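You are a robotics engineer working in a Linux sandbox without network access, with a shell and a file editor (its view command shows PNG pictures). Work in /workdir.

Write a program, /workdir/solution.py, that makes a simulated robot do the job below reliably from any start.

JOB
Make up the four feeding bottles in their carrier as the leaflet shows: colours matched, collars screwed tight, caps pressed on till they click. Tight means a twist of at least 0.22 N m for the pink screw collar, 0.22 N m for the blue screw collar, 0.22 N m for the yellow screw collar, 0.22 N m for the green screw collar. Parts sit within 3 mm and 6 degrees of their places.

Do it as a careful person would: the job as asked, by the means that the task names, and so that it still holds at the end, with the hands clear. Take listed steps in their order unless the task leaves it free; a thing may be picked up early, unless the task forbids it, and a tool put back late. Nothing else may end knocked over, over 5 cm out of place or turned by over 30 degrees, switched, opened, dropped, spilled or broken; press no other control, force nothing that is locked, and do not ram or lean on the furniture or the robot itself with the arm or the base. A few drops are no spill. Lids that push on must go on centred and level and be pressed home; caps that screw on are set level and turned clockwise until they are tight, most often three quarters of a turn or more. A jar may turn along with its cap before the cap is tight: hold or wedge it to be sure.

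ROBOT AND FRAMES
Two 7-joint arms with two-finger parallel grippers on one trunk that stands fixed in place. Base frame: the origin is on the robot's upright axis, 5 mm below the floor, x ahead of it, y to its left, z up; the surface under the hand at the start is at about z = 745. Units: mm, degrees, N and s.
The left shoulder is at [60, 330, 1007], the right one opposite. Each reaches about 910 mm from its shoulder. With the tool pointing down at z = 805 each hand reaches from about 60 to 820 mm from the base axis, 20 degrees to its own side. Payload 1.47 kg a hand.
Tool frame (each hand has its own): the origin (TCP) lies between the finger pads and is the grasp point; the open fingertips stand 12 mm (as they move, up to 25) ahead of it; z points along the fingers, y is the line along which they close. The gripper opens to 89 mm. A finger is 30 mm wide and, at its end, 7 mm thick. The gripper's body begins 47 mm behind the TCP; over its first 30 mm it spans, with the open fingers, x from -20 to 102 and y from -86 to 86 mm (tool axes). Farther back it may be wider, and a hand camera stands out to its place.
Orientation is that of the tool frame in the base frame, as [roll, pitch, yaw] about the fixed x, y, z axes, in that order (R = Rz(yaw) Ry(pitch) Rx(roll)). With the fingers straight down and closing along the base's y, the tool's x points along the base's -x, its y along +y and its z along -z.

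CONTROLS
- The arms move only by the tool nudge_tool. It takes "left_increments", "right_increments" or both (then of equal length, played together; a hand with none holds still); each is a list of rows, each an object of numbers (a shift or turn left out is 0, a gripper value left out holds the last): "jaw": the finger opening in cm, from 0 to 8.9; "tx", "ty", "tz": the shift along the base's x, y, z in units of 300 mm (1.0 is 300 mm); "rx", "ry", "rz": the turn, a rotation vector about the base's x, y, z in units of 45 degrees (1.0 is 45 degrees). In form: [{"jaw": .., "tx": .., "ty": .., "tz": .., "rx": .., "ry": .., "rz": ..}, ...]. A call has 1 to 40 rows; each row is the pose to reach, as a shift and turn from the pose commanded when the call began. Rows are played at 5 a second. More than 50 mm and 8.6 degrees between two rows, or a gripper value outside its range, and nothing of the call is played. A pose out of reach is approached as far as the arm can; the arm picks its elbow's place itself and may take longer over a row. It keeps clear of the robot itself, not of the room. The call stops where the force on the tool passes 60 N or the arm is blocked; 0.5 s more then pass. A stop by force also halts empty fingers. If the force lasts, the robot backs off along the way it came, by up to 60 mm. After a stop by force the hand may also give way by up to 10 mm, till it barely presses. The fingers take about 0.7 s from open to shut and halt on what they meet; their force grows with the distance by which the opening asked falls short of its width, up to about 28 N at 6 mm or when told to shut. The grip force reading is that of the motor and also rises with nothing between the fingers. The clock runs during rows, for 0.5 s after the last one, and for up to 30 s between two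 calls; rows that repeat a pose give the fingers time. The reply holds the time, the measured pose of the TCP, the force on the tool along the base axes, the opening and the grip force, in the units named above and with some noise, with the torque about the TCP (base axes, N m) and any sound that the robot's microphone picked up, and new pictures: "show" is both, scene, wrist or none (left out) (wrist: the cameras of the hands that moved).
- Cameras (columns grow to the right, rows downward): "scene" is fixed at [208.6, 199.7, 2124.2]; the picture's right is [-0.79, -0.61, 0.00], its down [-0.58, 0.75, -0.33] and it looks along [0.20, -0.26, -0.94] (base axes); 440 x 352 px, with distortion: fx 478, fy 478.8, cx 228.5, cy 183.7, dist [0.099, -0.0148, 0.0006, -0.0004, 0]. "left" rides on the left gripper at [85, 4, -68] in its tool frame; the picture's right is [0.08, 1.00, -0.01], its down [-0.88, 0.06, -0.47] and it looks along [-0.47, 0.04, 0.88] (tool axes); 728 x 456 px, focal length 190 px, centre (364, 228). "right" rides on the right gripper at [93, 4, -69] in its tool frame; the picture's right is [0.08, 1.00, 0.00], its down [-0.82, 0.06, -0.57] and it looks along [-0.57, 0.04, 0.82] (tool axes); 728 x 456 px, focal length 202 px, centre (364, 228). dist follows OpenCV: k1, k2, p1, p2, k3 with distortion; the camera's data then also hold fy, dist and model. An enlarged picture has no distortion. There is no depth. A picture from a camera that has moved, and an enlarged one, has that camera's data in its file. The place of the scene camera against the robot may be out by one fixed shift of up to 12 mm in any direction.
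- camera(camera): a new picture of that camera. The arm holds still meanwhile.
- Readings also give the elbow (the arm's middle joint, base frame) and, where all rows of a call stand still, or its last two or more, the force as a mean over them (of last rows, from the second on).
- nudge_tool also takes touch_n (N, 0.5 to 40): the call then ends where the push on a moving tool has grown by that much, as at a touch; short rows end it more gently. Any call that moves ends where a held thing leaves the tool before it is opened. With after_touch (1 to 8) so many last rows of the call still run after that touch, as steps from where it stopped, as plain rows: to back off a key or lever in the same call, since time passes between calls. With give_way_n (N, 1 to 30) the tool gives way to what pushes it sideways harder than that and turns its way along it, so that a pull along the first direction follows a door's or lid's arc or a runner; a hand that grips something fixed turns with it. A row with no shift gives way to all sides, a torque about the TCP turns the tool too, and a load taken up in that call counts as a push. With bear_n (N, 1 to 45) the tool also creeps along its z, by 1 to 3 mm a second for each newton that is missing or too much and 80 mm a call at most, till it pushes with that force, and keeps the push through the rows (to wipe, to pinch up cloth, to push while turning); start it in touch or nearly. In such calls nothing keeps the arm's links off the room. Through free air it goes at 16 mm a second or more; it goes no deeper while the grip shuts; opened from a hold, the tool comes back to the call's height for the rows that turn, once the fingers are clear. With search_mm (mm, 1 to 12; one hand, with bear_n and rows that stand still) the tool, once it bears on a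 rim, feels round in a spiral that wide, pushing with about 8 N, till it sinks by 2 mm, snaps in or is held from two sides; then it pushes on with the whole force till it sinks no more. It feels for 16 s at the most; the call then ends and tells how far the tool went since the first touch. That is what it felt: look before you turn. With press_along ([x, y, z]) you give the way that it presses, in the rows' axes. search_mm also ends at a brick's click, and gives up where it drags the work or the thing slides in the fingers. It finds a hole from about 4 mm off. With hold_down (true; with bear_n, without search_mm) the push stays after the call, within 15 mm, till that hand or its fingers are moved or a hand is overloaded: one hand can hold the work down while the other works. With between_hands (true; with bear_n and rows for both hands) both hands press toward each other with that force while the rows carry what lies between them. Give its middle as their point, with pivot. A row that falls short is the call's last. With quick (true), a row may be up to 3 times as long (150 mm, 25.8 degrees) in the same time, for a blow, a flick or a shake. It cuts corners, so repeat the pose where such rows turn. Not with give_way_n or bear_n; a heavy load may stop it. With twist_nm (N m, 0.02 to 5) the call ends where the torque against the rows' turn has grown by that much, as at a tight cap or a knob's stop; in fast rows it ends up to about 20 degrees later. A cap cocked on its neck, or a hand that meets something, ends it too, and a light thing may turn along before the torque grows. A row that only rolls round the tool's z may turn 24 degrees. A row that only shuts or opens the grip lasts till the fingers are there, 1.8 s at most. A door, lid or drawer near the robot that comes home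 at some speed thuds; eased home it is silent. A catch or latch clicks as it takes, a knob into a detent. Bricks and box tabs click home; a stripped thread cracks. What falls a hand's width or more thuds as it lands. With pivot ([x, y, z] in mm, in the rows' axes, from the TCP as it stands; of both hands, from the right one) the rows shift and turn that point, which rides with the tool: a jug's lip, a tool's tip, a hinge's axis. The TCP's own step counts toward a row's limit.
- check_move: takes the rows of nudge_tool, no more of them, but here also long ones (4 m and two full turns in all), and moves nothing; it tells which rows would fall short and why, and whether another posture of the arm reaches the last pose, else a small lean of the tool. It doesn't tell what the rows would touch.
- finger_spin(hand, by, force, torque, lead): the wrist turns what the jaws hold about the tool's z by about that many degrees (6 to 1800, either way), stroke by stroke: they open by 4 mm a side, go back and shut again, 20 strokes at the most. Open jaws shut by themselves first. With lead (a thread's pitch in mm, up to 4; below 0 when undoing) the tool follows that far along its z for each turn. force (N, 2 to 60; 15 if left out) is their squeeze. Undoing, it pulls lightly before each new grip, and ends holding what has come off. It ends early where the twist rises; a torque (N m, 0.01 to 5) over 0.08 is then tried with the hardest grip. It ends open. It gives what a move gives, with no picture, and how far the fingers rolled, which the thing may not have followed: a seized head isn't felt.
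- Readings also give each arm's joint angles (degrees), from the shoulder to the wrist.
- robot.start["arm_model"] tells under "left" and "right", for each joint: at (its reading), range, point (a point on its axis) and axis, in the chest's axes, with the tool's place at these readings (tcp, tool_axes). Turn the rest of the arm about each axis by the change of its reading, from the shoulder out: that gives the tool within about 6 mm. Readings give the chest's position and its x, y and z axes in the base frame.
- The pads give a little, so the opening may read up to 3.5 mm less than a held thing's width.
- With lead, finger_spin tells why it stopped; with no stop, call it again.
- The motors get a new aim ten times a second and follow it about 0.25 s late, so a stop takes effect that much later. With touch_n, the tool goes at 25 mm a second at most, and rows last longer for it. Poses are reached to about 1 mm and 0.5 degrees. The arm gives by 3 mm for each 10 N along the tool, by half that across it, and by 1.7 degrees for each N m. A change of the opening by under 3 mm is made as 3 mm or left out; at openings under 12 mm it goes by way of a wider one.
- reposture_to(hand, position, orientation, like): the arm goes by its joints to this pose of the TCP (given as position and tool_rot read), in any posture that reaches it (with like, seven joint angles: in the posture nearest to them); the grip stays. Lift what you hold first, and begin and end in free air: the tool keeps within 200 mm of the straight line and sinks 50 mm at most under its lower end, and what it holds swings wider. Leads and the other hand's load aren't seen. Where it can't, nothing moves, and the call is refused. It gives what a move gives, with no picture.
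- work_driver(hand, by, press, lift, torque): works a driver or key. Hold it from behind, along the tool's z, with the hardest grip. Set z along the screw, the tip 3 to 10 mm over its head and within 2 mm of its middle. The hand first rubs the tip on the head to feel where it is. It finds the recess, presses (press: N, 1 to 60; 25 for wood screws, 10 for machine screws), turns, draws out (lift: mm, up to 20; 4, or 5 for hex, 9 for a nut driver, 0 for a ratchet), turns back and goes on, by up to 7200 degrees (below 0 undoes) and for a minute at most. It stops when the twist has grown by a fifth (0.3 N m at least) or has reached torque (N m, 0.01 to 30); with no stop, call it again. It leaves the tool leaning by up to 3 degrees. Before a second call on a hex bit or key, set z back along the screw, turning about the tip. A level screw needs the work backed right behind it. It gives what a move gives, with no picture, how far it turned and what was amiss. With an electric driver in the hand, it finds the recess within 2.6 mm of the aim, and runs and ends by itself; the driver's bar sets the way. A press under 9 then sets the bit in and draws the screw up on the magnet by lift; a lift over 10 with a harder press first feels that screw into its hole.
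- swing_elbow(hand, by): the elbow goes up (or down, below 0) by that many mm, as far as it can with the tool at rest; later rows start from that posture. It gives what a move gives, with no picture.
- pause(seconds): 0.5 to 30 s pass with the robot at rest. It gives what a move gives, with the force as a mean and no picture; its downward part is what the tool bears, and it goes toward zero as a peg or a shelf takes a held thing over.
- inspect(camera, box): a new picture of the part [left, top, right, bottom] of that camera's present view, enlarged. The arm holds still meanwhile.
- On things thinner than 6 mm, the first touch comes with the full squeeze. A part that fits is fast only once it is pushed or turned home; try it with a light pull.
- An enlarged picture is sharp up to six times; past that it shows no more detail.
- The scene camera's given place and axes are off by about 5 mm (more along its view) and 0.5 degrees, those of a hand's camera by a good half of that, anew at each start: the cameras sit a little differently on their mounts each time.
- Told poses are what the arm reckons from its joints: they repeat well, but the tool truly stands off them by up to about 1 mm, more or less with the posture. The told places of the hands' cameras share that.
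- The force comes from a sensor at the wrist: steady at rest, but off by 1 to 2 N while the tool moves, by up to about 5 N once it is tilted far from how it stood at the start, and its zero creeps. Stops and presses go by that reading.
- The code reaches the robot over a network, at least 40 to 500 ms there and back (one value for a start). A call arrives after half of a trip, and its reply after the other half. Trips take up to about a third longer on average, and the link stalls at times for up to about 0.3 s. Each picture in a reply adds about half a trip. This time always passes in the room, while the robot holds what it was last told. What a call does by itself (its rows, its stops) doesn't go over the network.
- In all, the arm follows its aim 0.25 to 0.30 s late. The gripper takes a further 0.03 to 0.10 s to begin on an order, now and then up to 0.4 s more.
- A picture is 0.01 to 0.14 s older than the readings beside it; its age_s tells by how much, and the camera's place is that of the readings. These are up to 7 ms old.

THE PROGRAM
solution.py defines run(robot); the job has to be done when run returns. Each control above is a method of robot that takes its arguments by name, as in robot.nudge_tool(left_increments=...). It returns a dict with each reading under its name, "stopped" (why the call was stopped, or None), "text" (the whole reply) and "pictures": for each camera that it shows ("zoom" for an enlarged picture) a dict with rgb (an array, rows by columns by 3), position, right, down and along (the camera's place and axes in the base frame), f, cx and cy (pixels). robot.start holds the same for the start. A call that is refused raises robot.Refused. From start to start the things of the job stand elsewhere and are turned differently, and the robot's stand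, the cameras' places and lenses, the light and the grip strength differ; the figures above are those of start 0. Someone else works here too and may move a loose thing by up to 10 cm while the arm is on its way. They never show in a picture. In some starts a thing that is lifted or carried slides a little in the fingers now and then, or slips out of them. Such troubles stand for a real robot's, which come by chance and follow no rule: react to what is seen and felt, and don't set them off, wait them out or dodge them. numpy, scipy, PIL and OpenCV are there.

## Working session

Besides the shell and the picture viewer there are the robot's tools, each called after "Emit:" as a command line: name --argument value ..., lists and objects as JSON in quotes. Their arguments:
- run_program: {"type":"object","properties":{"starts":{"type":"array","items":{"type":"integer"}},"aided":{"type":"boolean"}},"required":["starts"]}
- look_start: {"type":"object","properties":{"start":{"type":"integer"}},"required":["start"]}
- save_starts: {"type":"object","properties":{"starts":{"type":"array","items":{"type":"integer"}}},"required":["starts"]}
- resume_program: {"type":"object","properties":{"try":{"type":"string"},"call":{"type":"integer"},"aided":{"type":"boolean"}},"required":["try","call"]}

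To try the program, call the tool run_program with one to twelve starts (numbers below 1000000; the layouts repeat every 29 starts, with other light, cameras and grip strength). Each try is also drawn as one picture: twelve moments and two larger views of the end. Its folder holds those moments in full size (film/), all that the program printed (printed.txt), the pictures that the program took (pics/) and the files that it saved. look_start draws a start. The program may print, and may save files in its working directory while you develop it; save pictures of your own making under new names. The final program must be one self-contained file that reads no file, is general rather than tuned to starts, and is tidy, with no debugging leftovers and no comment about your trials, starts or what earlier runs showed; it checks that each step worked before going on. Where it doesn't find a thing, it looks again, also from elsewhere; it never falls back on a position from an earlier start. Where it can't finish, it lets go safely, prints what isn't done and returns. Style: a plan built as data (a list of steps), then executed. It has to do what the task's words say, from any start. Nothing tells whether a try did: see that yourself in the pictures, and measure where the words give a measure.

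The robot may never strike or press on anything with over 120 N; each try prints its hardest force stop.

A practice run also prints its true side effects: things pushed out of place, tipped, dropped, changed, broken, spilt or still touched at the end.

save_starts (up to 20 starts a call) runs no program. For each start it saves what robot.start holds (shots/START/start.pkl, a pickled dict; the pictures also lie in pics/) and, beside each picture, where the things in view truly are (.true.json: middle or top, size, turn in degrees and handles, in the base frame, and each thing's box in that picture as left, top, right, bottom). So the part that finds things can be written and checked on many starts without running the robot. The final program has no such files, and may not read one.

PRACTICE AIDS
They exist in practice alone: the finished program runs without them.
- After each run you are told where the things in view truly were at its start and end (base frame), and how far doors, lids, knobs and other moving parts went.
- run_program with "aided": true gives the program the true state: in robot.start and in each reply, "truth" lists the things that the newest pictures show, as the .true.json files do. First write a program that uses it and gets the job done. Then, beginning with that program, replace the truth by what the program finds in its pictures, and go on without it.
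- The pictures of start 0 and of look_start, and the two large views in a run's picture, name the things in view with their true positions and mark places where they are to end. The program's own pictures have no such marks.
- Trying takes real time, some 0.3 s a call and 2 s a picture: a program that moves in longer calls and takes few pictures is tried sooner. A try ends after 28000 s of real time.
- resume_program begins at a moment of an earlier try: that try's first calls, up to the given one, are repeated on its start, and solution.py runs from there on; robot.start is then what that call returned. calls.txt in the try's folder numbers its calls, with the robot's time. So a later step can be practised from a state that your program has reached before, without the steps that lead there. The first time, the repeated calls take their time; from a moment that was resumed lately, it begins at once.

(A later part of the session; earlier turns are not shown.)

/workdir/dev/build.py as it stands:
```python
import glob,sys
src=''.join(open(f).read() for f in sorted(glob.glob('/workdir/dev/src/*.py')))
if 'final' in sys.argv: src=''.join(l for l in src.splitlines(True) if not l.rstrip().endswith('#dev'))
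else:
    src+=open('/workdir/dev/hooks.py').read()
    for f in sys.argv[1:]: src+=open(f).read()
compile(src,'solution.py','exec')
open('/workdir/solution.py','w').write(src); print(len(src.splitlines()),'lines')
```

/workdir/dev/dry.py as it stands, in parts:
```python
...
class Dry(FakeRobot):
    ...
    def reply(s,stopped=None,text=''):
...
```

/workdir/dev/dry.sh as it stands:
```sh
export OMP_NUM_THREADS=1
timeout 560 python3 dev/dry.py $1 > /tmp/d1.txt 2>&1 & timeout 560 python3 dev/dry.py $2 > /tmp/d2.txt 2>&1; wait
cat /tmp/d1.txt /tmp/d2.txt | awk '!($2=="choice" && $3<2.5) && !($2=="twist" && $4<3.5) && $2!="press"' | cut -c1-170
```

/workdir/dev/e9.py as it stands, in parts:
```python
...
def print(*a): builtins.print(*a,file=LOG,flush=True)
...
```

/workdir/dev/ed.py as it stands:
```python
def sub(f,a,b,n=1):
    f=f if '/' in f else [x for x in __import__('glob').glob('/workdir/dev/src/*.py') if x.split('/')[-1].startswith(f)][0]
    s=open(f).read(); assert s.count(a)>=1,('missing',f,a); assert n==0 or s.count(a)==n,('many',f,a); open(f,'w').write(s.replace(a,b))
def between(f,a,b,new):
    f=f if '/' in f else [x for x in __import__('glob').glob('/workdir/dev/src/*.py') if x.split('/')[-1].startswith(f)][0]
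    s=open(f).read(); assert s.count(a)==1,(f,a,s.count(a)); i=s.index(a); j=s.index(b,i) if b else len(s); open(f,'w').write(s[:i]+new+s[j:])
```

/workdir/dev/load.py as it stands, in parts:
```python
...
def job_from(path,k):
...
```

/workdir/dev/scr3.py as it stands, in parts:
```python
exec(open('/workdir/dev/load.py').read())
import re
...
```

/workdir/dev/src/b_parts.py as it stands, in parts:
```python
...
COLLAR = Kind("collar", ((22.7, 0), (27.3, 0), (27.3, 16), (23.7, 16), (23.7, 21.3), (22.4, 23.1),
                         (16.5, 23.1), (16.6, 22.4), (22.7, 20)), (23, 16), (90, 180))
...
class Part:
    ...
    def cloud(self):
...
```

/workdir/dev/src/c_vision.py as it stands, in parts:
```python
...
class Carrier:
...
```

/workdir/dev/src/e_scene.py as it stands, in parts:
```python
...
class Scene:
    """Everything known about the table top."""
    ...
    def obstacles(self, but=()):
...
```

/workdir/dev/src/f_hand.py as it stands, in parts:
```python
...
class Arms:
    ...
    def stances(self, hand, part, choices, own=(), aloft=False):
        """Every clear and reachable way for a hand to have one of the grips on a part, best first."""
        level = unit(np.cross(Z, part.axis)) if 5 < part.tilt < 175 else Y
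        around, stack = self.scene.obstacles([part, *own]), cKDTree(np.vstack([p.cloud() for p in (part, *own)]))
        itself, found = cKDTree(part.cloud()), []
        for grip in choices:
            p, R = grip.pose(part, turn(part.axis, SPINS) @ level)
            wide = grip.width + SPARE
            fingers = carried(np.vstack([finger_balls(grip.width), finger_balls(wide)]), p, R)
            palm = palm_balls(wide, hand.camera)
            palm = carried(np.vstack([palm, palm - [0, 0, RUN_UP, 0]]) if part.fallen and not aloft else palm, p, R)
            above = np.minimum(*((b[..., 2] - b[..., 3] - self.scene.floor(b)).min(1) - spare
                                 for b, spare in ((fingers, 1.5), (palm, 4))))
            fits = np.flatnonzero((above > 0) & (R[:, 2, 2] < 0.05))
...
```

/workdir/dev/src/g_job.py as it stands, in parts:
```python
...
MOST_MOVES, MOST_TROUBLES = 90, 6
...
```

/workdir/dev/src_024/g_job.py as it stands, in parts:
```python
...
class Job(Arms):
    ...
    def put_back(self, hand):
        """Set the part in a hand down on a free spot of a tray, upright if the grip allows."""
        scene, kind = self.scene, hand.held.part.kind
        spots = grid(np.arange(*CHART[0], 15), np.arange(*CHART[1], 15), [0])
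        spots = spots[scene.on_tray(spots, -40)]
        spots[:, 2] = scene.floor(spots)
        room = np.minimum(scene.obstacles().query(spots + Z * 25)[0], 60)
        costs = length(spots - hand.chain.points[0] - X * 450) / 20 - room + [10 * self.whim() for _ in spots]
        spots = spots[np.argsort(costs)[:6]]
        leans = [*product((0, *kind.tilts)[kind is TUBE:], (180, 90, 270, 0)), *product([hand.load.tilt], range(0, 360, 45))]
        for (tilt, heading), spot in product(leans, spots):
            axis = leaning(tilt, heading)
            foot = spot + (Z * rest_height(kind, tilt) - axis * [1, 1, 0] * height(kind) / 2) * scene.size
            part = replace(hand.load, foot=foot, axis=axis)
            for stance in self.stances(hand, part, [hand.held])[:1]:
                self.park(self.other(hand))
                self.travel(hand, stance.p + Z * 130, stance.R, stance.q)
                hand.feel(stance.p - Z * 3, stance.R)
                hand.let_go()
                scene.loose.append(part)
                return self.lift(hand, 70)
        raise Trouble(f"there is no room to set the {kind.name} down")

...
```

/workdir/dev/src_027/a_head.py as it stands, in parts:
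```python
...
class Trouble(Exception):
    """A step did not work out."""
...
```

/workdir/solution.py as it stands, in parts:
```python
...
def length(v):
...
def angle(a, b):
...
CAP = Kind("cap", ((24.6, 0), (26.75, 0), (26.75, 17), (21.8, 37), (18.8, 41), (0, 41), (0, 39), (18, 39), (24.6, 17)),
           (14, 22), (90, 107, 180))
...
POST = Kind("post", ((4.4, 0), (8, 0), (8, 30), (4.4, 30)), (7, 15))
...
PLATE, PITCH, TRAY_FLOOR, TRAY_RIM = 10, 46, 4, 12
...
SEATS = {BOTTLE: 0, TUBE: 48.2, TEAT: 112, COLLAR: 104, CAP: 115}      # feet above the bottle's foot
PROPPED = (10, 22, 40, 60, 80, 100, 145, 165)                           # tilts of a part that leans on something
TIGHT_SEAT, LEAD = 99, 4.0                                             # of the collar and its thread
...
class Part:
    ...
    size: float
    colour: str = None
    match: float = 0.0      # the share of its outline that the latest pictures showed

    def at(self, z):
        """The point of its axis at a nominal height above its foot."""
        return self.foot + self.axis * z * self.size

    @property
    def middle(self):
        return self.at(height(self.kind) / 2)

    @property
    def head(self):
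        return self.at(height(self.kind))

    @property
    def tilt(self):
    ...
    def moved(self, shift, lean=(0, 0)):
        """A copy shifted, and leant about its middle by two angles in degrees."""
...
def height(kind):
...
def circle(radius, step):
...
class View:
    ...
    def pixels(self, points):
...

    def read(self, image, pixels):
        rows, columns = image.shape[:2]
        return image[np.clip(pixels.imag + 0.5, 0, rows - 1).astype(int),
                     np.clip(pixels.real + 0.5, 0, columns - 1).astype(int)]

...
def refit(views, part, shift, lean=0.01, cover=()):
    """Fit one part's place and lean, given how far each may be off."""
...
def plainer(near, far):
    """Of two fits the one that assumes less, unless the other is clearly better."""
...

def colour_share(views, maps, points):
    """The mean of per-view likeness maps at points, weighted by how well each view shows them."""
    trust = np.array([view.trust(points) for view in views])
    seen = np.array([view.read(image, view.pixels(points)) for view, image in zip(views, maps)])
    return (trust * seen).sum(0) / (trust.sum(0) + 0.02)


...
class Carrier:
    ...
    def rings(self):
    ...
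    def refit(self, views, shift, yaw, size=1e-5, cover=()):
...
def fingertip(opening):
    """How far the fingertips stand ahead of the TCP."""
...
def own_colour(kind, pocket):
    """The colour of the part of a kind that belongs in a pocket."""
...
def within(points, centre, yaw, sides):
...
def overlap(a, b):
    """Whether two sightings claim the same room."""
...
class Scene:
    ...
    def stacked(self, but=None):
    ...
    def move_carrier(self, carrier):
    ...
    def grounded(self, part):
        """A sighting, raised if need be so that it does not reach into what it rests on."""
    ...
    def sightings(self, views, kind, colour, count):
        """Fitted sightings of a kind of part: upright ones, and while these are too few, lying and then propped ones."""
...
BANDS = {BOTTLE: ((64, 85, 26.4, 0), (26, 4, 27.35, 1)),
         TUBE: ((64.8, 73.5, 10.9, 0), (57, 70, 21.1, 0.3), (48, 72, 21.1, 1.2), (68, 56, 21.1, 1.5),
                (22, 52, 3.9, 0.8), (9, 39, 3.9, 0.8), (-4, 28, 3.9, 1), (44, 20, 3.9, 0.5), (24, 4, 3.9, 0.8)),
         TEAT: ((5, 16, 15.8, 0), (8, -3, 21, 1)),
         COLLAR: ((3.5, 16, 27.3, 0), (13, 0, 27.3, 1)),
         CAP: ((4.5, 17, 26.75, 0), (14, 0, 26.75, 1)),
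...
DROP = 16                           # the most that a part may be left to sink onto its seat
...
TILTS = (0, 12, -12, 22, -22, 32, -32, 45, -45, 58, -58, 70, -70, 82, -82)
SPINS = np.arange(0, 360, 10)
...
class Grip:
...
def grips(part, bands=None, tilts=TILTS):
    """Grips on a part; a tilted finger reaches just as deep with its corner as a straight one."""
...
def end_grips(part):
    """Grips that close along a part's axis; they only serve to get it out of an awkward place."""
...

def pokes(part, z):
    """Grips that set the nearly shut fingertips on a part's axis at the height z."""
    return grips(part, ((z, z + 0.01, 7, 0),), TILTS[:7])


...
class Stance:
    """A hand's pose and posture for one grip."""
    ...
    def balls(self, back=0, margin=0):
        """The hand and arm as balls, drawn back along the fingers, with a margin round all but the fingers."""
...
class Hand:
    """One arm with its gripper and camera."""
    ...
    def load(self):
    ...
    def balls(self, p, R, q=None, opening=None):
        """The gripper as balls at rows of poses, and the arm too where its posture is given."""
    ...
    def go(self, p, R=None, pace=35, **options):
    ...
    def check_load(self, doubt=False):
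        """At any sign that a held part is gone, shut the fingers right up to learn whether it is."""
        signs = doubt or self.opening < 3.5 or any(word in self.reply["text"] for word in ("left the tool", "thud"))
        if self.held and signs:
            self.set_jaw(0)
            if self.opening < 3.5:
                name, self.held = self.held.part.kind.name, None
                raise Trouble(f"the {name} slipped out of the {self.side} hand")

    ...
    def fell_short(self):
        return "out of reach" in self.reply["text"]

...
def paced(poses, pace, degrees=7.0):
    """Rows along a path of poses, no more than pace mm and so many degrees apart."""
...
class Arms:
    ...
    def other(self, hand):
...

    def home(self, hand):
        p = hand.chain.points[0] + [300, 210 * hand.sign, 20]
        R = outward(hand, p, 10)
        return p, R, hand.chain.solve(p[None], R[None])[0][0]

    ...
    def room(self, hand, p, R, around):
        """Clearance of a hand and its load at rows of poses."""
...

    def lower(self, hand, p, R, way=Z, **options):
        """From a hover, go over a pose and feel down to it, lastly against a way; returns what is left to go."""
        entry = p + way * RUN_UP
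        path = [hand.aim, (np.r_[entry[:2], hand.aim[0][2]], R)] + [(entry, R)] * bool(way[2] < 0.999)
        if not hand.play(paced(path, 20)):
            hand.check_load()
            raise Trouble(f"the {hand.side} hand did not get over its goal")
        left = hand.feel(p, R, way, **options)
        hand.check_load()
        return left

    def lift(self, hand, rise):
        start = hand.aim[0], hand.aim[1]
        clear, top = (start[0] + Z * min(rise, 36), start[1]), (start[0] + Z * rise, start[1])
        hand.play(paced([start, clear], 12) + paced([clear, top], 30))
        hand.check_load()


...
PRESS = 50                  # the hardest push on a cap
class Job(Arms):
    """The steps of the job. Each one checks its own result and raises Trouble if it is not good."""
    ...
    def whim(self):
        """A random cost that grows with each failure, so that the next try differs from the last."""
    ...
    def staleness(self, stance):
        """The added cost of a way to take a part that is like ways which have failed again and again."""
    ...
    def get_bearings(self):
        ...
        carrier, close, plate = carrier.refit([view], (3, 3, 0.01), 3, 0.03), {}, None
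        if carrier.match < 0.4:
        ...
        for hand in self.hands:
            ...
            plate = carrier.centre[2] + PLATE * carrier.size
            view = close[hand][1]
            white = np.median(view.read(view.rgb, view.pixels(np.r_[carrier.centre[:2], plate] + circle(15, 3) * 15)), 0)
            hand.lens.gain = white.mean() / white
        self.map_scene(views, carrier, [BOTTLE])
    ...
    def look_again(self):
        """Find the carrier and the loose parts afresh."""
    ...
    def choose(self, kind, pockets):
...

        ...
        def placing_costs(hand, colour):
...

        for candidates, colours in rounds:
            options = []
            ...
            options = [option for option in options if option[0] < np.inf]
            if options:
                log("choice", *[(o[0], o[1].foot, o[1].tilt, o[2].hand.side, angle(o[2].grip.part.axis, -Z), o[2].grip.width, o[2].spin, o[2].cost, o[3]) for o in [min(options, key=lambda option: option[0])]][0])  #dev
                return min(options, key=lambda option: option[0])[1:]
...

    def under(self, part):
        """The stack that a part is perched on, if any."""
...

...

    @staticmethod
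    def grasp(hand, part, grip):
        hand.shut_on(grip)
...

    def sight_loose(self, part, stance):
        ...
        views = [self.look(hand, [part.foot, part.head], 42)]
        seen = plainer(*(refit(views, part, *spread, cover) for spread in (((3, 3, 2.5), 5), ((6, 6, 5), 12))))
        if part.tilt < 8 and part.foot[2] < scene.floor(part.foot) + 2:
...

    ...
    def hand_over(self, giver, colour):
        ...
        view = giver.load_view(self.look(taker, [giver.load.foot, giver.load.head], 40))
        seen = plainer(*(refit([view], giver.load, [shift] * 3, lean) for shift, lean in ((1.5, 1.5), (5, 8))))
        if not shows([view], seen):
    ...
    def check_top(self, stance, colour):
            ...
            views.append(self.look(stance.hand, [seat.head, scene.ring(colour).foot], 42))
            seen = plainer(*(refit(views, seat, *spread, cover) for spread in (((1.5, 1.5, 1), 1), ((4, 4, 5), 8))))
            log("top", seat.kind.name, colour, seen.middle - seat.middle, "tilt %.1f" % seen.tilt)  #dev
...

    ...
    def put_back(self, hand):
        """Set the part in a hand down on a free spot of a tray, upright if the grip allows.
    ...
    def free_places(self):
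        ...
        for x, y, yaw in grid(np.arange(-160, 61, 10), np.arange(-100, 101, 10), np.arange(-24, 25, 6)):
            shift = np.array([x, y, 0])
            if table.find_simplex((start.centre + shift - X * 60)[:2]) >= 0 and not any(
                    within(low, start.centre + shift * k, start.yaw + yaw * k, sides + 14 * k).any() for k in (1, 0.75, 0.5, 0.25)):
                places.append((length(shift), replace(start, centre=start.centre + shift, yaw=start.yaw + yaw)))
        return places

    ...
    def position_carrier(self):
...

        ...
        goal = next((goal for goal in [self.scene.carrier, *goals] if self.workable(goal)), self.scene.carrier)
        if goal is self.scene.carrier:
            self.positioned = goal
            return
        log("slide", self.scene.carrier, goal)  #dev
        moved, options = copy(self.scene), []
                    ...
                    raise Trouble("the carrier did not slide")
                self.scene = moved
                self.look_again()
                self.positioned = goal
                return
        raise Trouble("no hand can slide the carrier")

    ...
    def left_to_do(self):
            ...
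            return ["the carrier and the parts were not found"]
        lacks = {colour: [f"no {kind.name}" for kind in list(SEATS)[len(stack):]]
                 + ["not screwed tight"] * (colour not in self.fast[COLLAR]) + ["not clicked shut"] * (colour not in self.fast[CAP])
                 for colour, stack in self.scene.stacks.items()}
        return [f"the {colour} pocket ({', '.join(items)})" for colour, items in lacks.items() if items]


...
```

```bash
cd /workdir && ls runs/028_start50 runs/026_start44; tail -30 runs/028_start50/solution.py 2>/dev/null | cut -c1-200; ls /tmp/*.py
cat > dev/pb.py <<'E'
exec(open('/workdir/dev/load.py').read())
j=job_from('/workdir/runs/029_start47/s25.pkl',47); L=list(j.scene.loose)
Job.park=lambda s,h:None; Job.lift=lambda s,h,r:None; Job.travel=lambda s,*a:None; Hand.let_go=lambda s:None
out=[]
Hand.feel=lambda s,p,R,gently:out.append(gently-15)
g=np.random.default_rng(0)
for kind in SEATS:
    m=Part(kind,0*Z,Z,j.scene.size); G=grips(m)+end_grips(m); res=[]
    for i in [0]+list(g.choice(len(G),7)):
        h=j.hands[i%2]; h.held=replace(G[i],part=G[i].part.moved([g.uniform(-3,3),0,g.uniform(-6,0)],g.uniform(-4,4,2))); j.scene.loose=list(L); t=time.time()
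        try: j.put_back(h); res.append('%.0f:%.0f+%d(%.0fs)'%(angle(h.held.part.axis,-Z),j.scene.loose[-1].tilt,out[-1],time.time()-t))
        except Trouble as e: res.append('%.0f:FAIL'%angle(h.held.part.axis,-Z))
    print(kind.name,*res)
E
python3 dev/pb.py
```

```text
runs/026_start44:
calls.txt
film
film.png
printed.txt
solution.py

runs/028_start50:
calls.txt
film
film.png
printed.txt
solution.py
import numpy as np
def run(robot):
    def go(rows,tag=''):
        r=robot.nudge_tool(right_increments=rows); print(tag,r['time_s'],r['right_position'],r['right_force'],r['right_opening'],r['right_grip_force'],r['stopped'])
    def wait(n):
        for i in range(n):
            r=robot.pause(seconds=0.5); print('  wait',r['time_s'],r['right_force'],r['right_opening'],r['right_grip_force'])
    print(robot.start['right_opening'])
    for k in range(2):
        go([{'jaw':2.71}]+[{'tx':0}]*5,'shut6'); wait(3)
        go([{'jaw':2.71}],'again'); wait(2)
        go([{'jaw':4.26}],'open')
    go([{'jaw':2.71}],'shut1'); wait(4)
    go([{'jaw':4.26}],'open')
    go([{'jaw':2.51}],'shut1 6.5'); wait(4)
    go([{'jaw':4.26}],'open')
/tmp/arm.py
/tmp/e.py
/tmp/e1.py
/tmp/m1.py
/tmp/p.py
/tmp/sq.py
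/tmp/st.py
/tmp/t.py
/tmp/t2.py
bottle 2:0+0(0s) 107:FAIL 133:FAIL 166:180+0(2s) 69:0+0(0s) 74:FAIL 14:0+0(0s) 22:0+0(0s)
tube 2:FAIL 19:FAIL 48:FAIL 86:75+0(1s) 80:86+7(1s) 145:112+0(1s) 83:75+0(0s) 113:112+0(1s)
teat 5:FAIL 122:113+0(1s) 96:113+0(1s) 80:FAIL 85:85+0(2s) 86:86+0(2s) 100:113+0(1s) 45:FAIL
collar 4:0+7(0s) 164:180+0(1s) 46:0+7(0s) 88:90+0(1s) 107:90+0(1s) 10:0+7(0s) 95:90+0(1s) 110:90+0(1s)
cap 3:0+7(0s) 15:0+7(0s) 94:90+0(1s) 91:90+0(1s) 34:0+0(0s) 95:90+0(1s) 81:90+0(1s) 14:0+0(0s)
```

```bash
cd /workdir && cat > /tmp/e1.py <<'E'
exec(open('dev/ed.py').read())
sub('f','''        around, stack = self.scene.obstacles([part, *own]), cKDTree(np.vstack([p.cloud() for p in (part, *own)]))
        itself, found = cKDTree(part.cloud()), []
''','''        surface = np.empty((0, 3)) if hand.held in choices else part.cloud()
        itself, stack = cKDTree(surface), cKDTree(np.vstack([surface, *(p.cloud() for p in own)]))
        around, found = self.scene.obstacles([part, *own]), []
''')
E
python3 /tmp/e1.py; python3 dev/pb.py; python3 - <<'E'
import pickle
d=pickle.load(open('/workdir/shots/0/start.pkl','rb')); print(d.keys())
E
```

```text
bottle 2:0+0(0s) 107:90+0(1s) 133:90+7(1s) 166:180+0(1s) 69:0+0(0s) 74:90+7(1s) 14:0+0(0s) 22:0+0(0s)
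tube 2:2+0(4s) 19:19+0(3s) 48:112+0(1s) 86:75+0(0s) 80:86+7(1s) 145:112+0(1s) 83:75+0(0s) 113:112+0(1s)
teat 5:0+7(0s) 122:113+0(1s) 96:113+0(1s) 80:113+7(1s) 85:85+0(2s) 86:86+0(2s) 100:113+0(1s) 45:0+7(0s)
collar 4:0+7(0s) 164:180+0(1s) 46:0+7(0s) 88:90+0(1s) 107:90+0(1s) 10:0+7(0s) 95:90+0(1s) 110:90+0(1s)
cap 3:0+7(0s) 15:0+7(0s) 94:90+0(1s) 91:90+0(1s) 34:0+0(0s) 95:90+0(1s) 81:90+0(1s) 14:0+0(0s)
dict_keys(['stopped', 'text', 'time_s', 'left_position', 'left_tool_rot', 'left_force', 'left_torque', 'left_opening', 'left_grip_force', 'left_joint angles', 'left_elbow', 'right_position', 'right_tool_rot', 'right_force', 'right_torque', 'right_opening', 'right_grip_force', 'right_joint angles', 'right_elbow', 'chest position', 'chest axes', 'pictures', 'arm_model'])
```

```bash
cd /workdir && cat > dev/mkresume.py <<'E'
# usage: mkresume.py run sNN moves   -> dev/resume.py
import sys,pickle,base64
run,s,n=sys.argv[1:4]
d=pickle.load(open(f'/workdir/runs/{run}/{s}.pkl','rb')); d['arm']=pickle.load(open('/workdir/shots/0/start.pkl','rb'))['arm_model']
open('/workdir/dev/resume.py','w').write(f'''
_D=_pk.loads(__import__('base64').b64decode({base64.b64encode(pickle.dumps(d))!r}))
_init=Job.__init__; MOST_MOVES={n}
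def _resumed(j,robot):
    d=_D; robot.start.setdefault('arm_model',d['arm'])
    for s in ('left','right'):
        if s not in robot.start['pictures']: robot.start['pictures'][s]=robot.camera(camera=s)['pictures'][s]
    _init(j,robot); K={{k.name:k for k in SEATS}}
    sc=j.scene=Scene(Carrier(*d['carrier'])); P=lambda t:Part(K[t[0]],*t[1:])
    sc.trays,sc.leaflet,sc.pockets=d['trays'],d['leaflet'],d['pockets']; sc.loose=[P(t) for t in d['loose']]; sc.stacks={{c:[P(t) for t in s] for c,s in d['stacks'].items()}}
    for h,(e,g) in zip(j.hands,d['lens']): h.lens.error,h.lens.gain=e,g
    j.fast[COLLAR]=list(d['tight']); j.unfolded=j.oriented=True; j.positioned=sc.carrier; j.troubles=[Trouble()]; j.surveys=1
Job.__init__=_resumed
''')
E
grep "STEP\|DROP" runs/029_start29/log.txt | awk '$1>700 && $1<900'; grep "STEP\|DROP" runs/029_start47/log.txt | awk '$1>1200 && $1<1400';  grep "STEP\|DROP" runs/029_start37/log.txt | awk '$1>200 && $1<310'
```

```text
 727.0 STEP 12 put in the vent tubes 0 cpu 242
 766.9 STEP 13 put on the teats 0 cpu 246
 797.2 DROP teat
 867.1 STEP 14 put on the teats 1 cpu 278
1260.8 STEP 20 screw on the collars 0 cpu 220
1290.5 DROP collar
1371.9 STEP 21 screw on the collars 1 cpu 248
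 228.8 STEP 4 stand the bottles in their pockets 0 cpu 117
 243.2 DROP bottle
 303.2 STEP 5 stand the bottles in their pockets 1 cpu 179
```

```bash
cd /workdir && python3 dev/mkresume.py 029_start29 s13 9 && python3 dev/build.py dev/resume.py
```

```text
2020 lines
```

Emit:
resume_program --try "029_start29" --call 336

```text
start 29: the program ran to its end; ended at 1391 s after 287 calls; force stops 0; side effects: none; picture: runs/030_start29/film.png
truly, at the start (base frame, mm): bottle carrier middle [597.0, -92.0, 764.0], turned -107.0 degrees; pink feeding bottle middle [685.0, 91.0, 808.0], turned 176.0 degrees; vent tube middle [678.0, 184.0, 790.0], turned -57.0 degrees; latex teat middle [547.0, 180.0, 770.0], turned 160.0 degrees; blue feeding bottle middle [642.0, -289.0, 808.0], turned -137.0 degrees; vent tube middle [628.0, 132.0, 790.0], turned -80.0 degrees; latex teat middle [468.0, 119.0, 770.0], turned -125.0 degrees; yellow feeding bottle middle [686.0, 255.0, 808.0], turned 19.0 degrees; vent tube middle [657.0, -409.0, 764.0], turned -23.0 degrees; latex teat middle [519.0, -357.0, 770.0], turned 152.0 degrees; green feeding bottle middle [631.0, -509.0, 808.0], turned 166.0 degrees; vent tube middle [569.0, -410.0, 790.0], turned 117.0 degrees; latex teat middle [403.0, -407.0, 770.0], turned -157.0 degrees; pink screw collar middle [529.0, -291.0, 762.0], turned -56.0 degrees; teat cap middle [616.0, 210.0, 771.0], turned -95.0 degrees; blue screw collar middle [531.0, 276.0, 762.0], turned 90.0 degrees
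truly, at the end (base frame, mm): bottle carrier middle [597.0, -92.0, 764.0], turned -107.0 degrees; pink feeding bottle middle [658.0, -59.0, 815.0], turned 99.0 degrees; latex teat middle [565.0, -30.0, 896.0], turned 179.0 degrees; blue feeding bottle middle [630.0, -152.0, 815.0], turned -117.0 degrees; vent tube middle [536.0, -125.0, 848.0], turned -100.0 degrees; latex teat middle [658.0, -58.0, 896.0], turned 92.0 degrees; yellow feeding bottle middle [565.0, -31.0, 815.0], turned -11.0 degrees; latex teat middle [631.0, -152.0, 896.0], turned 120.0 degrees; green feeding bottle middle [536.0, -125.0, 815.0], turned -154.0 degrees; vent tube middle [565.0, -30.0, 848.0], turned 99.0 degrees; latex teat middle [536.0, -125.0, 896.0], turned -127.0 degrees; pink screw collar middle [658.0, -59.0, 873.0], turned -140.0 degrees; teat cap middle [614.0, 210.0, 771.0], turned -94.0 degrees; blue screw collar middle [630.0, -152.0, 873.0], turned -44.0 degrees; teat cap middle [536.0, 114.0, 771.0], turned -141.0 degrees; yellow screw collar middle [488.0, 212.0, 762.0], turned -128.0 degrees
Not done: the pink pocket (no cap, not clicked shut)
Not done: the blue pocket (no cap, not clicked shut)
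Not done: the green pocket (no collar, no cap, not screwed tight, not clicked shut)
Not done: the yellow pocket (no collar, no cap, not screwed tight, not clicked shut)
```

```bash
cd /workdir && d=$(ls -d runs/* | tail -1); echo $d; grep -v "snug\|stroke\|unsteady\|stock c\|sag\|swung\|carrier\|short" $d/log.txt | cut -c1-200 | head -70
```

```text
runs/030_start29
 865.9 shows teat latex [657.7 -59.3 871.6] tilt 0.3 match 0.41 colour 0.00
 865.9 shows teat latex [ 630.3 -153.9  872.6] tilt 2.6 match 0.34 colour 0.00
 865.9 shows teat latex [ 536.9 -125.4  872.6] tilt 0.3 match 0.36 colour 0.00
 865.9 shows teat latex [564.4 -30.8 872.4] tilt 1.3 match 0.39 colour 0.00
 865.9 stock teat latex [547.3 180.4 769.8] tilt 0 match 0.72
 865.9 stock teat latex [ 519.  -356.9  769.8] tilt 0 match 0.72
 865.9 stock teat latex [ 403.5 -407.2  769.8] tilt 0 match 0.71
 865.9 stock teat latex [488.3 131.4 769.8] tilt 0 match 0.33
 865.9 missing []
 865.9 STEP 0 put on the teats 1 cpu 24
 865.9 choice 0.37 [488.3 131.4 749.8] 0.00 right 0.00 33.64 160 0.24 pink
 893.5 scrutiny [487.8 133.2 777.9] 10.10 0.34 [484.4 135.  778.8] 38.77 0.68
 893.5 shows teat latex [495.3 128.7 763.2] tilt 38.8 match 0.68 colour 0.96
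 904.8 shows teat latex [494.6 128.7 762.5] tilt 38.6 match 0.78 colour 0.96
 914.8 grasp teat width 33.6 opening 30.8 force 5.2
 925.0 load [0.7 0.3 0.7] lean 0.4 0.68 0.70
 925.0 shows teat latex [613.1 -60.1 905.2] tilt 0.5 match 0.68 colour 0.96
 926.5 shows tube teal [658.2 -59.5 807.5] tilt 0.0 match 0.66 colour 0.88
 931.2 placed teat left -1.0 [-0.  -0.4 -1. ] [-0.3 -0.1 -0.3]
 937.0 top teat pink [ 0.1  0.  -0.3] tilt 0.0
 937.0 shows teat latex [658.3 -59.5 875.1] tilt 0.0 match 0.58 colour 0.97
 937.0 STEP 1 put on the teats 0 cpu 29
 937.0 choice 0.24 [ 519.  -356.9  749.8] 0.00 right 0.00 33.64 230 0.21 blue
 944.6 shows teat latex [ 519.  -356.3  749.7] tilt 0.1 match 0.83 colour 0.96
 955.1 grasp teat width 33.6 opening 30.8 force 5.2
 961.1 load [-0.5 -0.4  0.4] lean 0.1 0.74 0.75
 961.1 shows teat latex [ 603.3 -163.2  934.3] tilt 0.3 match 0.74 colour 0.97
 962.6 shows tube teal [ 629.7 -153.6  807.5] tilt 0.0 match 0.68 colour 0.88
 967.8 placed teat left 8.1 [ 0.1 -0.4  8.1] [ 0.2  0.1 -1. ]
 971.1    again [0. 0. 0.] left 0.3
 976.9 top teat blue [ 0.5  0.5 -0.3] tilt 0.0
 976.9 shows teat latex [ 630.2 -153.1  875.1] tilt 0.0 match 0.75 colour 0.96
 976.9 STEP 2 put on the teats 0 cpu 32
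 976.9 choice 0.29 [547.3 180.4 749.8] 0.00 left 0.00 33.64 120 0.23 yellow
 988.0 shows teat latex [547.9 180.6 749.9] tilt 0.0 match 0.78 colour 0.96
 998.7 grasp teat width 33.6 opening 30.5 force 6.0
1004.7 load [ 0.4 -0.5  0.2] lean 0.4 0.67 0.67
1004.7 shows teat latex [552.5 -21.7 944.8] tilt 0.3 match 0.67 colour 0.95
1006.2 shows tube teal [565.2 -30.1 807.5] tilt 0.0 match 0.65 colour 0.91
1011.7 placed teat left 10.1 [ 0.5 -0.1 10.1] [-0.5  1.3  0.2]
1014.7    again [0. 0. 0.] left -0.1
1020.4 top teat yellow [-0.  -0.2  0.3] tilt 0.0
1020.4 shows teat latex [565.2 -30.3 875.7] tilt 0.0 match 0.76 colour 0.95
1020.4 STEP 3 put on the teats 0 cpu 34
1020.4 choice 0.30 [ 403.5 -407.2  749.8] 0.00 right 0.00 33.64 170 0.28 green
1030.7 shows teat latex [ 403.3 -406.8  749.7] tilt 0.1 match 0.84 colour 0.96
1041.3 grasp teat width 33.6 opening 30.5 force 4.7
1047.6 load [ 0.  -0.4  0.3] lean 0.3 0.76 0.75
1047.6 shows teat latex [ 506.7 -135.3  935.1] tilt 0.5 match 0.76 colour 0.96
1049.2 shows tube teal [ 536.3 -125.2  807.5] tilt 0.0 match 0.77 colour 0.87
1054.4 placed teat left 8.8 [ 0.3 -0.3  8.8] [-0.4 -0.1 -0.2]
1057.2    again [0. 0. 0.] left -0.5
1063.0 top teat green [ 0.1  0.3 -0.3] tilt 0.0
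1063.0 shows teat latex [ 536.4 -124.9  875.1] tilt 0.0 match 0.80 colour 0.96
1063.0 STEP 4 screw on the collars 0 cpu 35
1063.0 choice 0.23 [ 528.9 -291.4  749.8] 0.00 right 0.00 58.12 190 0.12 pink
1067.6 shows collar pink [ 528.9 -291.3  749.8] tilt 0.2 match 0.73 colour 0.55
1079.3 grasp collar width 58.1 opening 58.0 force 27.9
1086.7 load [-0.1  0.3  0.2] lean 0.3 0.71 0.72
1086.7 shows collar pink [615.  -74.  936.4] tilt 0.4 match 0.71 colour 0.76
1088.2 shows teat latex [658.2 -59.6 875.4] tilt 0.0 match 0.74 colour 0.96
1094.5 placed collar left -0.0 [ 0.1  0.3 -0. ] [-0.3  0.   1.2]
1100.4 top collar pink [ 0.1  1.1 -0.1] tilt 0.2
1100.4 shows collar pink [658.4 -58.5 866.8] tilt 0.2 match 0.62 colour 0.66
1100.4 STEP 5 screw on the collars 0 cpu 37
1100.4 twist pink 2.76 left [-0.2 -1.  -0.2] [659.5 -52.3 821.5] [   9.2   66.5    7.9   64.6   78.3   77.  -129.5] turner tilt 12.00 11
1130.2 shows collar pink [658.3 -59.2 866.6] tilt 0.2 match 0.73 colour 0.55
1210.6 top collar pink [-0.   0.1  0. ] tilt 0.1
1210.6 shows collar pink [658.2 -59.4 861.6] tilt 0.1 match 0.73 colour 0.55
1210.6 screwed pink twist 0.50
```

```bash
cd /workdir && python3 dev/build.py final && (python3 -m pyflakes solution.py 2>&1 | head; awk 'length>120' solution.py | wc -l; awk 'length>120 {print FILENAME":"FNR": "$0}' dev/src/*.py | grep -v "#dev" | cut -c9-; python3 - <<'E'
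import ast,re,collections
s=open('/workdir/solution.py').read(); t=ast.parse(s)
names=collections.Counter(re.findall(r'[A-Za-z_][A-Za-z_0-9]*',s))
for n in ast.walk(t):
    if isinstance(n,(ast.FunctionDef,ast.ClassDef)) and names[n.name]<2: print('unused',n.name)
    if isinstance(n,ast.Name) and isinstance(n.ctx,ast.Store) and names[n.id]<2: print('unused var',n.id)
    if isinstance(n,ast.Attribute) and isinstance(n.ctx,ast.Store) and names[n.attr]<2: print('unused attr',n.attr)
    if isinstance(n,ast.FunctionDef):
        st={x.id for x in ast.walk(n) if isinstance(x,ast.Name) and isinstance(x.ctx,ast.Store)}|{a.arg for a in n.args.args}
        ld={x.id for x in ast.walk(n) if isinstance(x,ast.Name) and isinstance(x.ctx,ast.Load)}
        if st-ld-{'_'}: print('in',n.name,st-ld-{'_'})
E
)
```

```text
1951 lines
python3.13: No module named pyflakes
31
e_scene.py:118:         """Fitted sightings of a kind of part: upright ones, and while these are too few, lying and then propped ones."""
e_scene.py:127:                 doubts = sum(p.kind is kind and overlap(p, part) and angle(p.axis, part.axis) < 25 for p in self.doubted)
e_scene.py:129:                     found.append(replace(self.grounded(part), match=np.sqrt(part.match * max(guess.match, 0)) - 0.1 * doubts))
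e_scene.py:154:                 part = plainer(*(refit(near, seat, *spread, self.stacked()) for spread in (((2, 2, 1), 1), ((4, 4, 5), 8))))
e_scene.py:167:         found += [part for (kind, colour), count in wanted.items() for part in self.sightings(views, kind, colour, count)]
f_hand.py:58:     return [Grip(replace(part, foot=np.array([x, -side * (low + high) / 2, fingertip(high - low) + radius]), axis=side * Y),
f_hand.py:105:         self.clicks += any(line.startswith("heard") and ("snap" in line or "click" in line) for line in reply["text"].splitlines())
f_hand.py:139:             if reply["stopped"] or self.fell_short() or (not loaded and (length(self.p - p) > 4 or length(slip) > 0.04)):
f_hand.py:199:         return length(self.force) > 9 or any(word in self.reply["text"] for word in ("something outside", "passed its limit"))
f_hand.py:222:         blinds = blinds[length(blinds[:, :3] - self.p - self.R @ self.camera) - blinds[:, 3] < length(local).mean() + 10]
f_hand.py:242:     rows = np.maximum(length(np.diff(points, axis=0)) / pace, np.degrees((turns[1:] * turns[:-1].inv()).magnitude()) / degrees)
f_hand.py:256:     return (np.minimum(tree.query(balls[..., :3], distance_upper_bound=balls[..., 3].max() + 25)[0], 99) - balls[..., 3]).min(1)
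f_hand.py:301:                 found += [Stance(hand, grip, p[i], R[i], None, SPINS[i], 3 * np.exp(-gap / 3) + R[i, 2, 1] ** 2 * (not aloft))
f_hand.py:377:         good = (beside.min(1) > 7) & (angle(sight, Z * 22 - hand.camera) > 19) & (angle(sight, hand.camera_axes[:, 2]) < 40)
g_job.py:26:         alike = [old for old in self.taken if old.hand is stance.hand and angle(old.grip.part.axis, stance.grip.part.axis) < 15]
g_job.py:66:             white = np.median(view.read(view.rgb, view.pixels(np.r_[carrier.centre[:2], plate] + circle(15, 3) * 15)), 0)
g_job.py:98:         spot = Part(POST, self.scene.carrier.centre + Z * (PLATE + 3 - height(POST)) * self.scene.size, Z, self.scene.size)
g_job.py:140:             scene.move_carrier(replace(scene.carrier, centre=scene.carrier.centre + stack[0].foot - scene.ring(colour).foot))
g_job.py:175:                 for stance, colour in product(self.stances(hand, part, usable, self.under(part)) if matching else (), matching):
g_job.py:179:                         cost = min([cost] + [3.5 + grip.cost + c for grip, c in passed_on.items() if stance.grip.proud > 10])
g_job.py:180:                     options.append((cost + stance.cost + stance.grip.cost + self.staleness(stance), part, stance, colour))
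g_job.py:267:                 options += [(give.cost + take.cost + take.grip.cost + placing[take.grip] + 3 * np.exp(-gap / 4), give, take)
g_job.py:368:         costs, found = length(spots - hand.chain.points[0] - X * 450) / 20 - room + [10 * self.whim() for _ in spots], []
g_job.py:434:             turns = self.stances(turner, collar, grips(collar, BANDS[COLLAR][:1], TILTS[:7] + (40,)), stack) if holds else []
g_job.py:471:         collar = plainer(*(refit([view], collar, *spread, scene.stacks[colour][:-1]) for spread in (((2, 2, 1), 1), ((3, 3, 4), 6))))
g_job.py:568:                 hand.go(touched + more * (hand.aim[0] - hand.p), spin @ stance.R, pace=2.5, loaded=True, touch_n=float(PRESS - push))
g_job.py:596:                     within(low, start.centre + shift * k, start.yaw + yaw * k, sides + 14 * k).any() for k in (1, 0.75, 0.5, 0.25)):
g_job.py:607:             reach = max(length((ring.foot - hand.chain.points[0])[:2]) for ring in carrier.rings() for hand in self.hands)
g_job.py:611:         goals = [min(near, key=stretch) for limit in (42, 70, 100, 170) if (near := [c for far, c in places if far <= limit])]
g_job.py:623:                 options.append((stance.cost + stance.grip.cost, colour, stance, paced([(stance.p, stance.R), (p, R)], 10, 2)))
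g_job.py:700:                  + ["not screwed tight"] * (colour not in self.fast[COLLAR]) + ["not clicked shut"] * (colour not in self.fast[CAP])
in read {'self'}
in home {'self'}
in lower {'self'}
in lift {'self'}
```

```bash
cd /workdir && cp -r dev/src dev/src_030 && cat > /tmp/e1.py <<'E'
exec(open('dev/ed.py').read())
sub('c','''def colour_share(views, maps, points):''','''def refit_either(views, part, near, far, cover=()):
    """The plainer of two refits, for a small and a large (shift, lean) by which the part may be off."""
    return plainer(refit(views, part, *near, cover), refit(views, part, *far, cover))


def colour_share(views, maps, points):''')
sub('b','''PROPPED = (10, 22, 40, 60, 80, 100, 145, 165)                           #''','''PROPPED = (10, 22, 40, 60, 80, 100, 145, 165)                          #''')
sub('e','''        """Fitted sightings of a kind of part: upright ones, and while these are too few, lying and then propped ones."""''','''        """Fitted sightings of a kind of part: upright ones, and while these are too few, lying and propped ones."""''')
sub('e','''                doubts = sum(p.kind is kind and overlap(p, part) and angle(p.axis, part.axis) < 25 for p in self.doubted)
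''','''                doubts = sum(old.kind is kind and overlap(old, part) and angle(old.axis, part.axis) < 25
                             for old in self.doubted)
                part.match = np.sqrt(part.match * max(guess.match, 0)) - 0.1 * doubts
''')
sub('e','''found.append(replace(self.grounded(part), match=np.sqrt(part.match * max(guess.match, 0)) - 0.1 * doubts))''','''found.append(self.grounded(part))''')
sub('e','''plainer(*(refit(near, seat, *spread, self.stacked()) for spread in (((2, 2, 1), 1), ((4, 4, 5), 8))))''','''refit_either(near, seat, ((2, 2, 1), 1), ((4, 4, 5), 8), self.stacked())''')
sub('e','''        found += [part for (kind, colour), count in wanted.items() for part in self.sightings(views, kind, colour, count)]
''','''        for (kind, colour), count in wanted.items():
            found += self.sightings(views, kind, colour, count)
''')
between('f','''    return [Grip(replace(part, foot=np.array([x, -side''','''

def pokes''','''    width, middle = high - low, (low + high) / 2
    return [Grip(replace(part, foot=np.array([x, -side * middle, fingertip(width) + radius]), axis=side * Y),
                 width, 3 + abs(x) / 16, np.inf) for side, x in product((1, -1), (0, 8, -8))]
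''')
sub('f','''        self.clicks += any(line.startswith("heard") and ("snap" in line or "click" in line) for line in reply["text"].splitlines())
''','''        sounds = [line for line in reply["text"].splitlines() if line.startswith("heard")]
        self.clicks += any("snap" in sound or "click" in sound for sound in sounds)
''')
sub('f','''    @property
    def load(self):''','''    def was_told(self, *phrases):
        return any(phrase in self.reply["text"] for phrase in phrases)

    @property
    def load(self):''')
sub('f','''            if reply["stopped"] or self.fell_short() or (not loaded and (length(self.p - p) > 4 or length(slip) > 0.04)):
''','''            astray = not loaded and (length(self.p - p) > 4 or length(slip) > 0.04)
            if reply["stopped"] or self.fell_short() or astray:
''')
sub('f','''any(word in self.reply["text"] for word in ("something outside", "passed its limit"))''','''self.was_told("something outside", "passed its limit")''')
sub('f','''        return "out of reach" in self.reply["text"]''','''        return self.was_told("out of reach")''')
sub('f','''        signs = doubt or self.opening < 3.5 or any(word in self.reply["text"] for word in ("left the tool", "thud"))
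        if self.held and signs:''','''        if self.held and (doubt or self.opening < 3.5 or self.was_told("left the tool", "thud")):''')
sub('f','''        blinds = blinds[length(blinds[:, :3] - self.p - self.R @ self.camera) - blinds[:, 3] < length(local).mean() + 10]
''','''        eye = self.p + self.R @ self.camera
        blinds = blinds[length(blinds[:, :3] - eye) - blinds[:, 3] < length(local).mean() + 10]
''')
sub('f','''    rows = np.maximum(length(np.diff(points, axis=0)) / pace, np.degrees((turns[1:] * turns[:-1].inv()).magnitude()) / degrees)
''','''    swings = np.degrees((turns[1:] * turns[:-1].inv()).magnitude())
    rows = np.maximum(length(np.diff(points, axis=0)) / pace, swings / degrees)
''')
sub('f','''    return (np.minimum(tree.query(balls[..., :3], distance_upper_bound=balls[..., 3].max() + 25)[0], 99) - balls[..., 3]).min(1)
''','''    nearest = tree.query(balls[..., :3], distance_upper_bound=balls[..., 3].max() + 25)[0]
    return (np.minimum(nearest, 99) - balls[..., 3]).min(1)
''')
sub('f','''                found += [Stance(hand, grip, p[i], R[i], None, SPINS[i], 3 * np.exp(-gap / 3) + R[i, 2, 1] ** 2 * (not aloft))
                          for i, gap in zip(fits, room) if gap > 1]
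''','''                fits, room = fits[room > 1], room[room > 1]
                costs = 3 * np.exp(-room / 3) + R[fits, 2, 1] ** 2 * (not aloft)
                found += [Stance(hand, grip, p[i], R[i], None, SPINS[i], cost) for i, cost in zip(fits, costs)]
''')
sub('f','''        good = (beside.min(1) > 7) & (angle(sight, Z * 22 - hand.camera) > 19) & (angle(sight, hand.camera_axes[:, 2]) < 40)
''','''        unhidden = (beside.min(1) > 7) & (angle(sight, Z * 22 - hand.camera) > 19)
        good = unhidden & (angle(sight, hand.camera_axes[:, 2]) < 40)
''')
sub('g','''        alike = [old for old in self.taken if old.hand is stance.hand and angle(old.grip.part.axis, stance.grip.part.axis) < 15]
''','''        alike = [old for old in self.taken
                 if old.hand is stance.hand and angle(old.grip.part.axis, stance.grip.part.axis) < 15]
''')
sub('g','''            view = close[hand][1]
            white = np.median(view.read(view.rgb, view.pixels(np.r_[carrier.centre[:2], plate] + circle(15, 3) * 15)), 0)
''','''            view, patch = close[hand][1], np.r_[carrier.centre[:2], plate] + circle(15, 3) * 15
            white = np.median(view.read(view.rgb, view.pixels(patch)), 0)
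''')
sub('g','''        spot = Part(POST, self.scene.carrier.centre + Z * (PLATE + 3 - height(POST)) * self.scene.size, Z, self.scene.size)
''','''        size = self.scene.size
        spot = Part(POST, self.scene.carrier.centre + Z * (PLATE + 3 - height(POST)) * size, Z, size)
''')
sub('g','''            scene.move_carrier(replace(scene.carrier, centre=scene.carrier.centre + stack[0].foot - scene.ring(colour).foot))
''','''            shift = stack[0].foot - scene.ring(colour).foot
            scene.move_carrier(replace(scene.carrier, centre=scene.carrier.centre + shift))
''')
between('g','''        for candidates, colours in rounds:''','''            if options:
''','''        def price(part, stance, colour):
            cost = placing_costs(stance.hand, colour).get(stance.grip, np.inf)
            if part.fallen and stance.grip.proud > 10:
                passed_on = placing_costs(self.other(stance.hand), colour)
                cost = min([cost] + [3.5 + grip.cost + c for grip, c in passed_on.items()])
            return cost + stance.cost + stance.grip.cost + self.staleness(stance)

        from_above = [grip for grip in choices if grip.part.axis[2] < -0.6 and grip.proud < DROP]
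        for candidates, colours in rounds:
            options = []
            for part, hand in product(candidates, self.hands):
                if matching := [colour for colour in colours if own_colour(kind, colour) == part.colour]:
                    stances = self.stances(hand, part, choices if part.fallen else from_above, self.under(part))
                    options += [(price(*option), *option) for option in product([part], stances, matching)]
            options = [option for option in options if option[0] < np.inf]
''')
sub('g','''plainer(*(refit(views, part, *spread, cover) for spread in (((3, 3, 2.5), 5), ((6, 6, 5), 12))))''','''refit_either(views, part, ((3, 3, 2.5), 5), ((6, 6, 5), 12), cover)''')
sub('g','''plainer(*(refit([view], giver.load, [shift] * 3, lean) for shift, lean in ((1.5, 1.5), (5, 8))))''','''refit_either([view], giver.load, ((1.5, 1.5, 1.5), 1.5), ((5, 5, 5), 8))''')
sub('g','''plainer(*(refit(views, seat, *spread, cover) for spread in (((1.5, 1.5, 1), 1), ((4, 4, 5), 8))))''','''refit_either(views, seat, ((1.5, 1.5, 1), 1), ((4, 4, 5), 8), cover)''')
sub('g','''plainer(*(refit([view], collar, *spread, scene.stacks[colour][:-1]) for spread in (((2, 2, 1), 1), ((3, 3, 4), 6))))''','''refit_either([view], collar, ((2, 2, 1), 1), ((3, 3, 4), 6), scene.stacks[colour][:-1])''')
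sub('g','''                options += [(give.cost + take.cost + take.grip.cost + placing[take.grip] + 3 * np.exp(-gap / 4), give, take)
                            for take, gap in zip(takes, apart) if gap > 2.5]
''','''                options += [(give.cost + take.cost + take.grip.cost + placing[take.grip] + 3 * np.exp(-gap / 4),
                             give, take) for take, gap in zip(takes, apart) if gap > 2.5]
''')
sub('g','''        costs, found = length(spots - hand.chain.points[0] - X * 450) / 20 - room + [10 * self.whim() for _ in spots], []
''','''        costs = length(spots - hand.chain.points[0] - X * 450) / 20 - room + [10 * self.whim() for _ in spots]
        found = []
''')
sub('g','''            turns = self.stances(turner, collar, grips(collar, BANDS[COLLAR][:1], TILTS[:7] + (40,)), stack) if holds else []
''','''            if not holds:
                continue
            turns = self.stances(turner, collar, grips(collar, BANDS[COLLAR][:1], TILTS[:7] + (40,)), stack)
''')
sub('g','''                hand.go(touched + more * (hand.aim[0] - hand.p), spin @ stance.R, pace=2.5, loaded=True, touch_n=float(PRESS - push))
''','''                hand.go(touched + more * (hand.aim[0] - hand.p), spin @ stance.R, pace=2.5, loaded=True,
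                        touch_n=float(PRESS - push))
''')
between('g','''            shift = np.array([x, y, 0])
''','''                places.append(''','''            shift = np.array([x, y, 0])
            swept = (within(low, start.centre + shift * k, start.yaw + yaw * k, sides + 14 * k).any()
                     for k in (1, 0.75, 0.5, 0.25))
            if table.find_simplex((start.centre + shift - X * 60)[:2]) >= 0 and not any(swept):
''')
sub('g','''            reach = max(length((ring.foot - hand.chain.points[0])[:2]) for ring in carrier.rings() for hand in self.hands)
''','''            reach = max(length((ring.foot - hand.chain.points[0])[:2])
                        for ring, hand in product(carrier.rings(), self.hands))
''')
sub('g','''        goals = [min(near, key=stretch) for limit in (42, 70, 100, 170) if (near := [c for far, c in places if far <= limit])]
''','''        goals = [min(near, key=stretch) for limit in (42, 70, 100, 170)
                 if (near := [place for far, place in places if far <= limit])]
''')
sub('g','''        if goal is self.scene.carrier:
            self.positioned = goal
            return
''','''        if goal is not self.scene.carrier:
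            self.slide_carrier(goal)
            self.look_again()
        self.positioned = goal

    def slide_carrier(self, goal):
        """Take the carrier by one of its rings and slide it over the table."""
''')
sub('g','''                self.scene = moved
                self.look_again()
                self.positioned = goal
                return
''','''                self.scene = moved
                return
''')
sub('g','''                options.append((stance.cost + stance.grip.cost, colour, stance, paced([(stance.p, stance.R), (p, R)], 10, 2)))
''','''                path = paced([(stance.p, stance.R), (p, R)], 10, 2)
                options.append((stance.cost + stance.grip.cost, colour, stance, path))
''')
between('g','''        lacks = {colour: [f"no {kind.name}"''','''        return [f"the {colour} pocket''','''        unfastened = {COLLAR: "not screwed tight", CAP: "not clicked shut"}
        lacks = {colour: [f"no {kind.name}" for kind in list(SEATS)[len(stack):]]
                 + [words for kind, words in unfastened.items() if colour not in self.fast[kind]]
                 for colour, stack in self.scene.stacks.items()}
''')
sub('f','''    def home(self, hand):''','''    @staticmethod
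    def home(hand):''')
sub('f','''    def lower(self, hand,''','''    @staticmethod
    def lower(hand,''')
sub('f','''    def lift(self, hand,''','''    @staticmethod
    def lift(hand,''')
sub('c','''    def read(self, image,''','''    @staticmethod
    def read(image,''')
E
python3 /tmp/e1.py && python3 dev/build.py final && awk 'length>120' solution.py; bash dev/dry.sh "8 19 1" "23 14 5" | tail -40
```

```text
1990 lines
===== 8
 199.7 choice 6.75 [776.61 301.13 741.35] 72.42 left 58.00 8.07 0 0.36 pink
 217.5 handover [ 483.13   20.53 1028.51] [-0.19 -0.06 -0.98] [ 452.55  -37.43 1059.54] [ 0.32  0.69 -0.64] [32.99 15.49 -0.87 86.43  8.78 85.68 89.96] [ 33.01 -21.46  -2
left 0 sim 934 calls 304 pics 94 cpu 58
===== 19
left 0 sim 907 calls 299 pics 92 cpu 53
===== 1
  31.2 slide Carrier(centre=array([713.65, -65.8 , 741.7 ]), yaw=np.float64(-103.77823133712191), size=np.float64(1.05972248193806), match=0.0) Carrier(centre=array([673.
 496.3 twist pink 3.79 left [-0.   -0.98 -0.17] [723.88  -1.11 830.14] [   5.02   68.74    7.98   59.26   80.85   73.09 -126.28] turner tilt 22.00 6
 575.8 twist blue 4.46 right [ 0.    0.98 -0.17] [ 720.86 -113.51  830.14] [  -6.01   66.17    7.94   63.79   74.82   81.24 -128.65] turner tilt 40.00 6
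left 0 sim 946 calls 302 pics 93 cpu 50
===== 23
  30.0 slide Carrier(centre=array([706.84,  92.69, 746.05]), yaw=np.float64(24.49647443515054), size=np.float64(0.9914532836165497), match=0.0) Carrier(centre=array([666.
 475.8 twist green 3.72 right [ 0.    0.98 -0.17] [717.32  34.49 830.08] [   8.25   68.71    7.93   59.33   82.87   70.6  -126.37] turner tilt 32.00 8
 554.2 twist blue 4.12 left [-0.   -1.   -0.05] [707.   143.32 827.62] [ -10.22   68.02    8.42   65.43   77.3    87.8  -132.7 ] turner tilt 32.00 6
left 0 sim 914 calls 300 pics 93 cpu 49
===== 14
 173.4 choice 4.78 [851.17 477.59 827.82] 179.47 left 148.00 8.23 170 0.13 green
 185.8 handover [ 471.51   20.64 1034.77] [-0.18 -0.97 -0.18] [ 470.    -51.87 1056.76] [ 0.    0.94 -0.34] [  9.01   7.95   0.82 122.49  81.56  83.92  69.01] [ 10.22  -5
 230.5 choice 8.22 [ 715.87 -200.71  755.77] 74.22 right 90.00 20.89 50 1.21 yellow
 243.5 handover [ 451.48   29.7  1064.34] [ 0.91 -0.42 -0.  ] [ 484.72   31.56 1067.1 ] [-0.32 -0.69 -0.64] [ 72.49  14.7   -1.88 115.77 -85.94  94.02  -9.41] [ 13.96   9
 524.4 twist pink 4.07 left [-0.17 -0.97 -0.17] [685.66 158.68 836.01] [ -10.61   68.18    8.04   58.92   65.48   93.53 -128.07] turner tilt 32.00 6
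left 0 sim 963 calls 309 pics 96 cpu 63
===== 5
 196.1 choice 6.92 [754.28 481.66 809.41] 135.98 left 82.00 8.05 0 0.51 green
 213.9 handover [ 476.87    9.74 1053.73] [-0.34 -0.49 -0.8 ] [ 470.    -41.17 1071.82] [ 0.    0.77 -0.64] [22.11 12.18  0.02 93.15 35.81 84.96 97.  ] [ 18.37  -8.97  -0
left 0 sim 948 calls 307 pics 94 cpu 59
```

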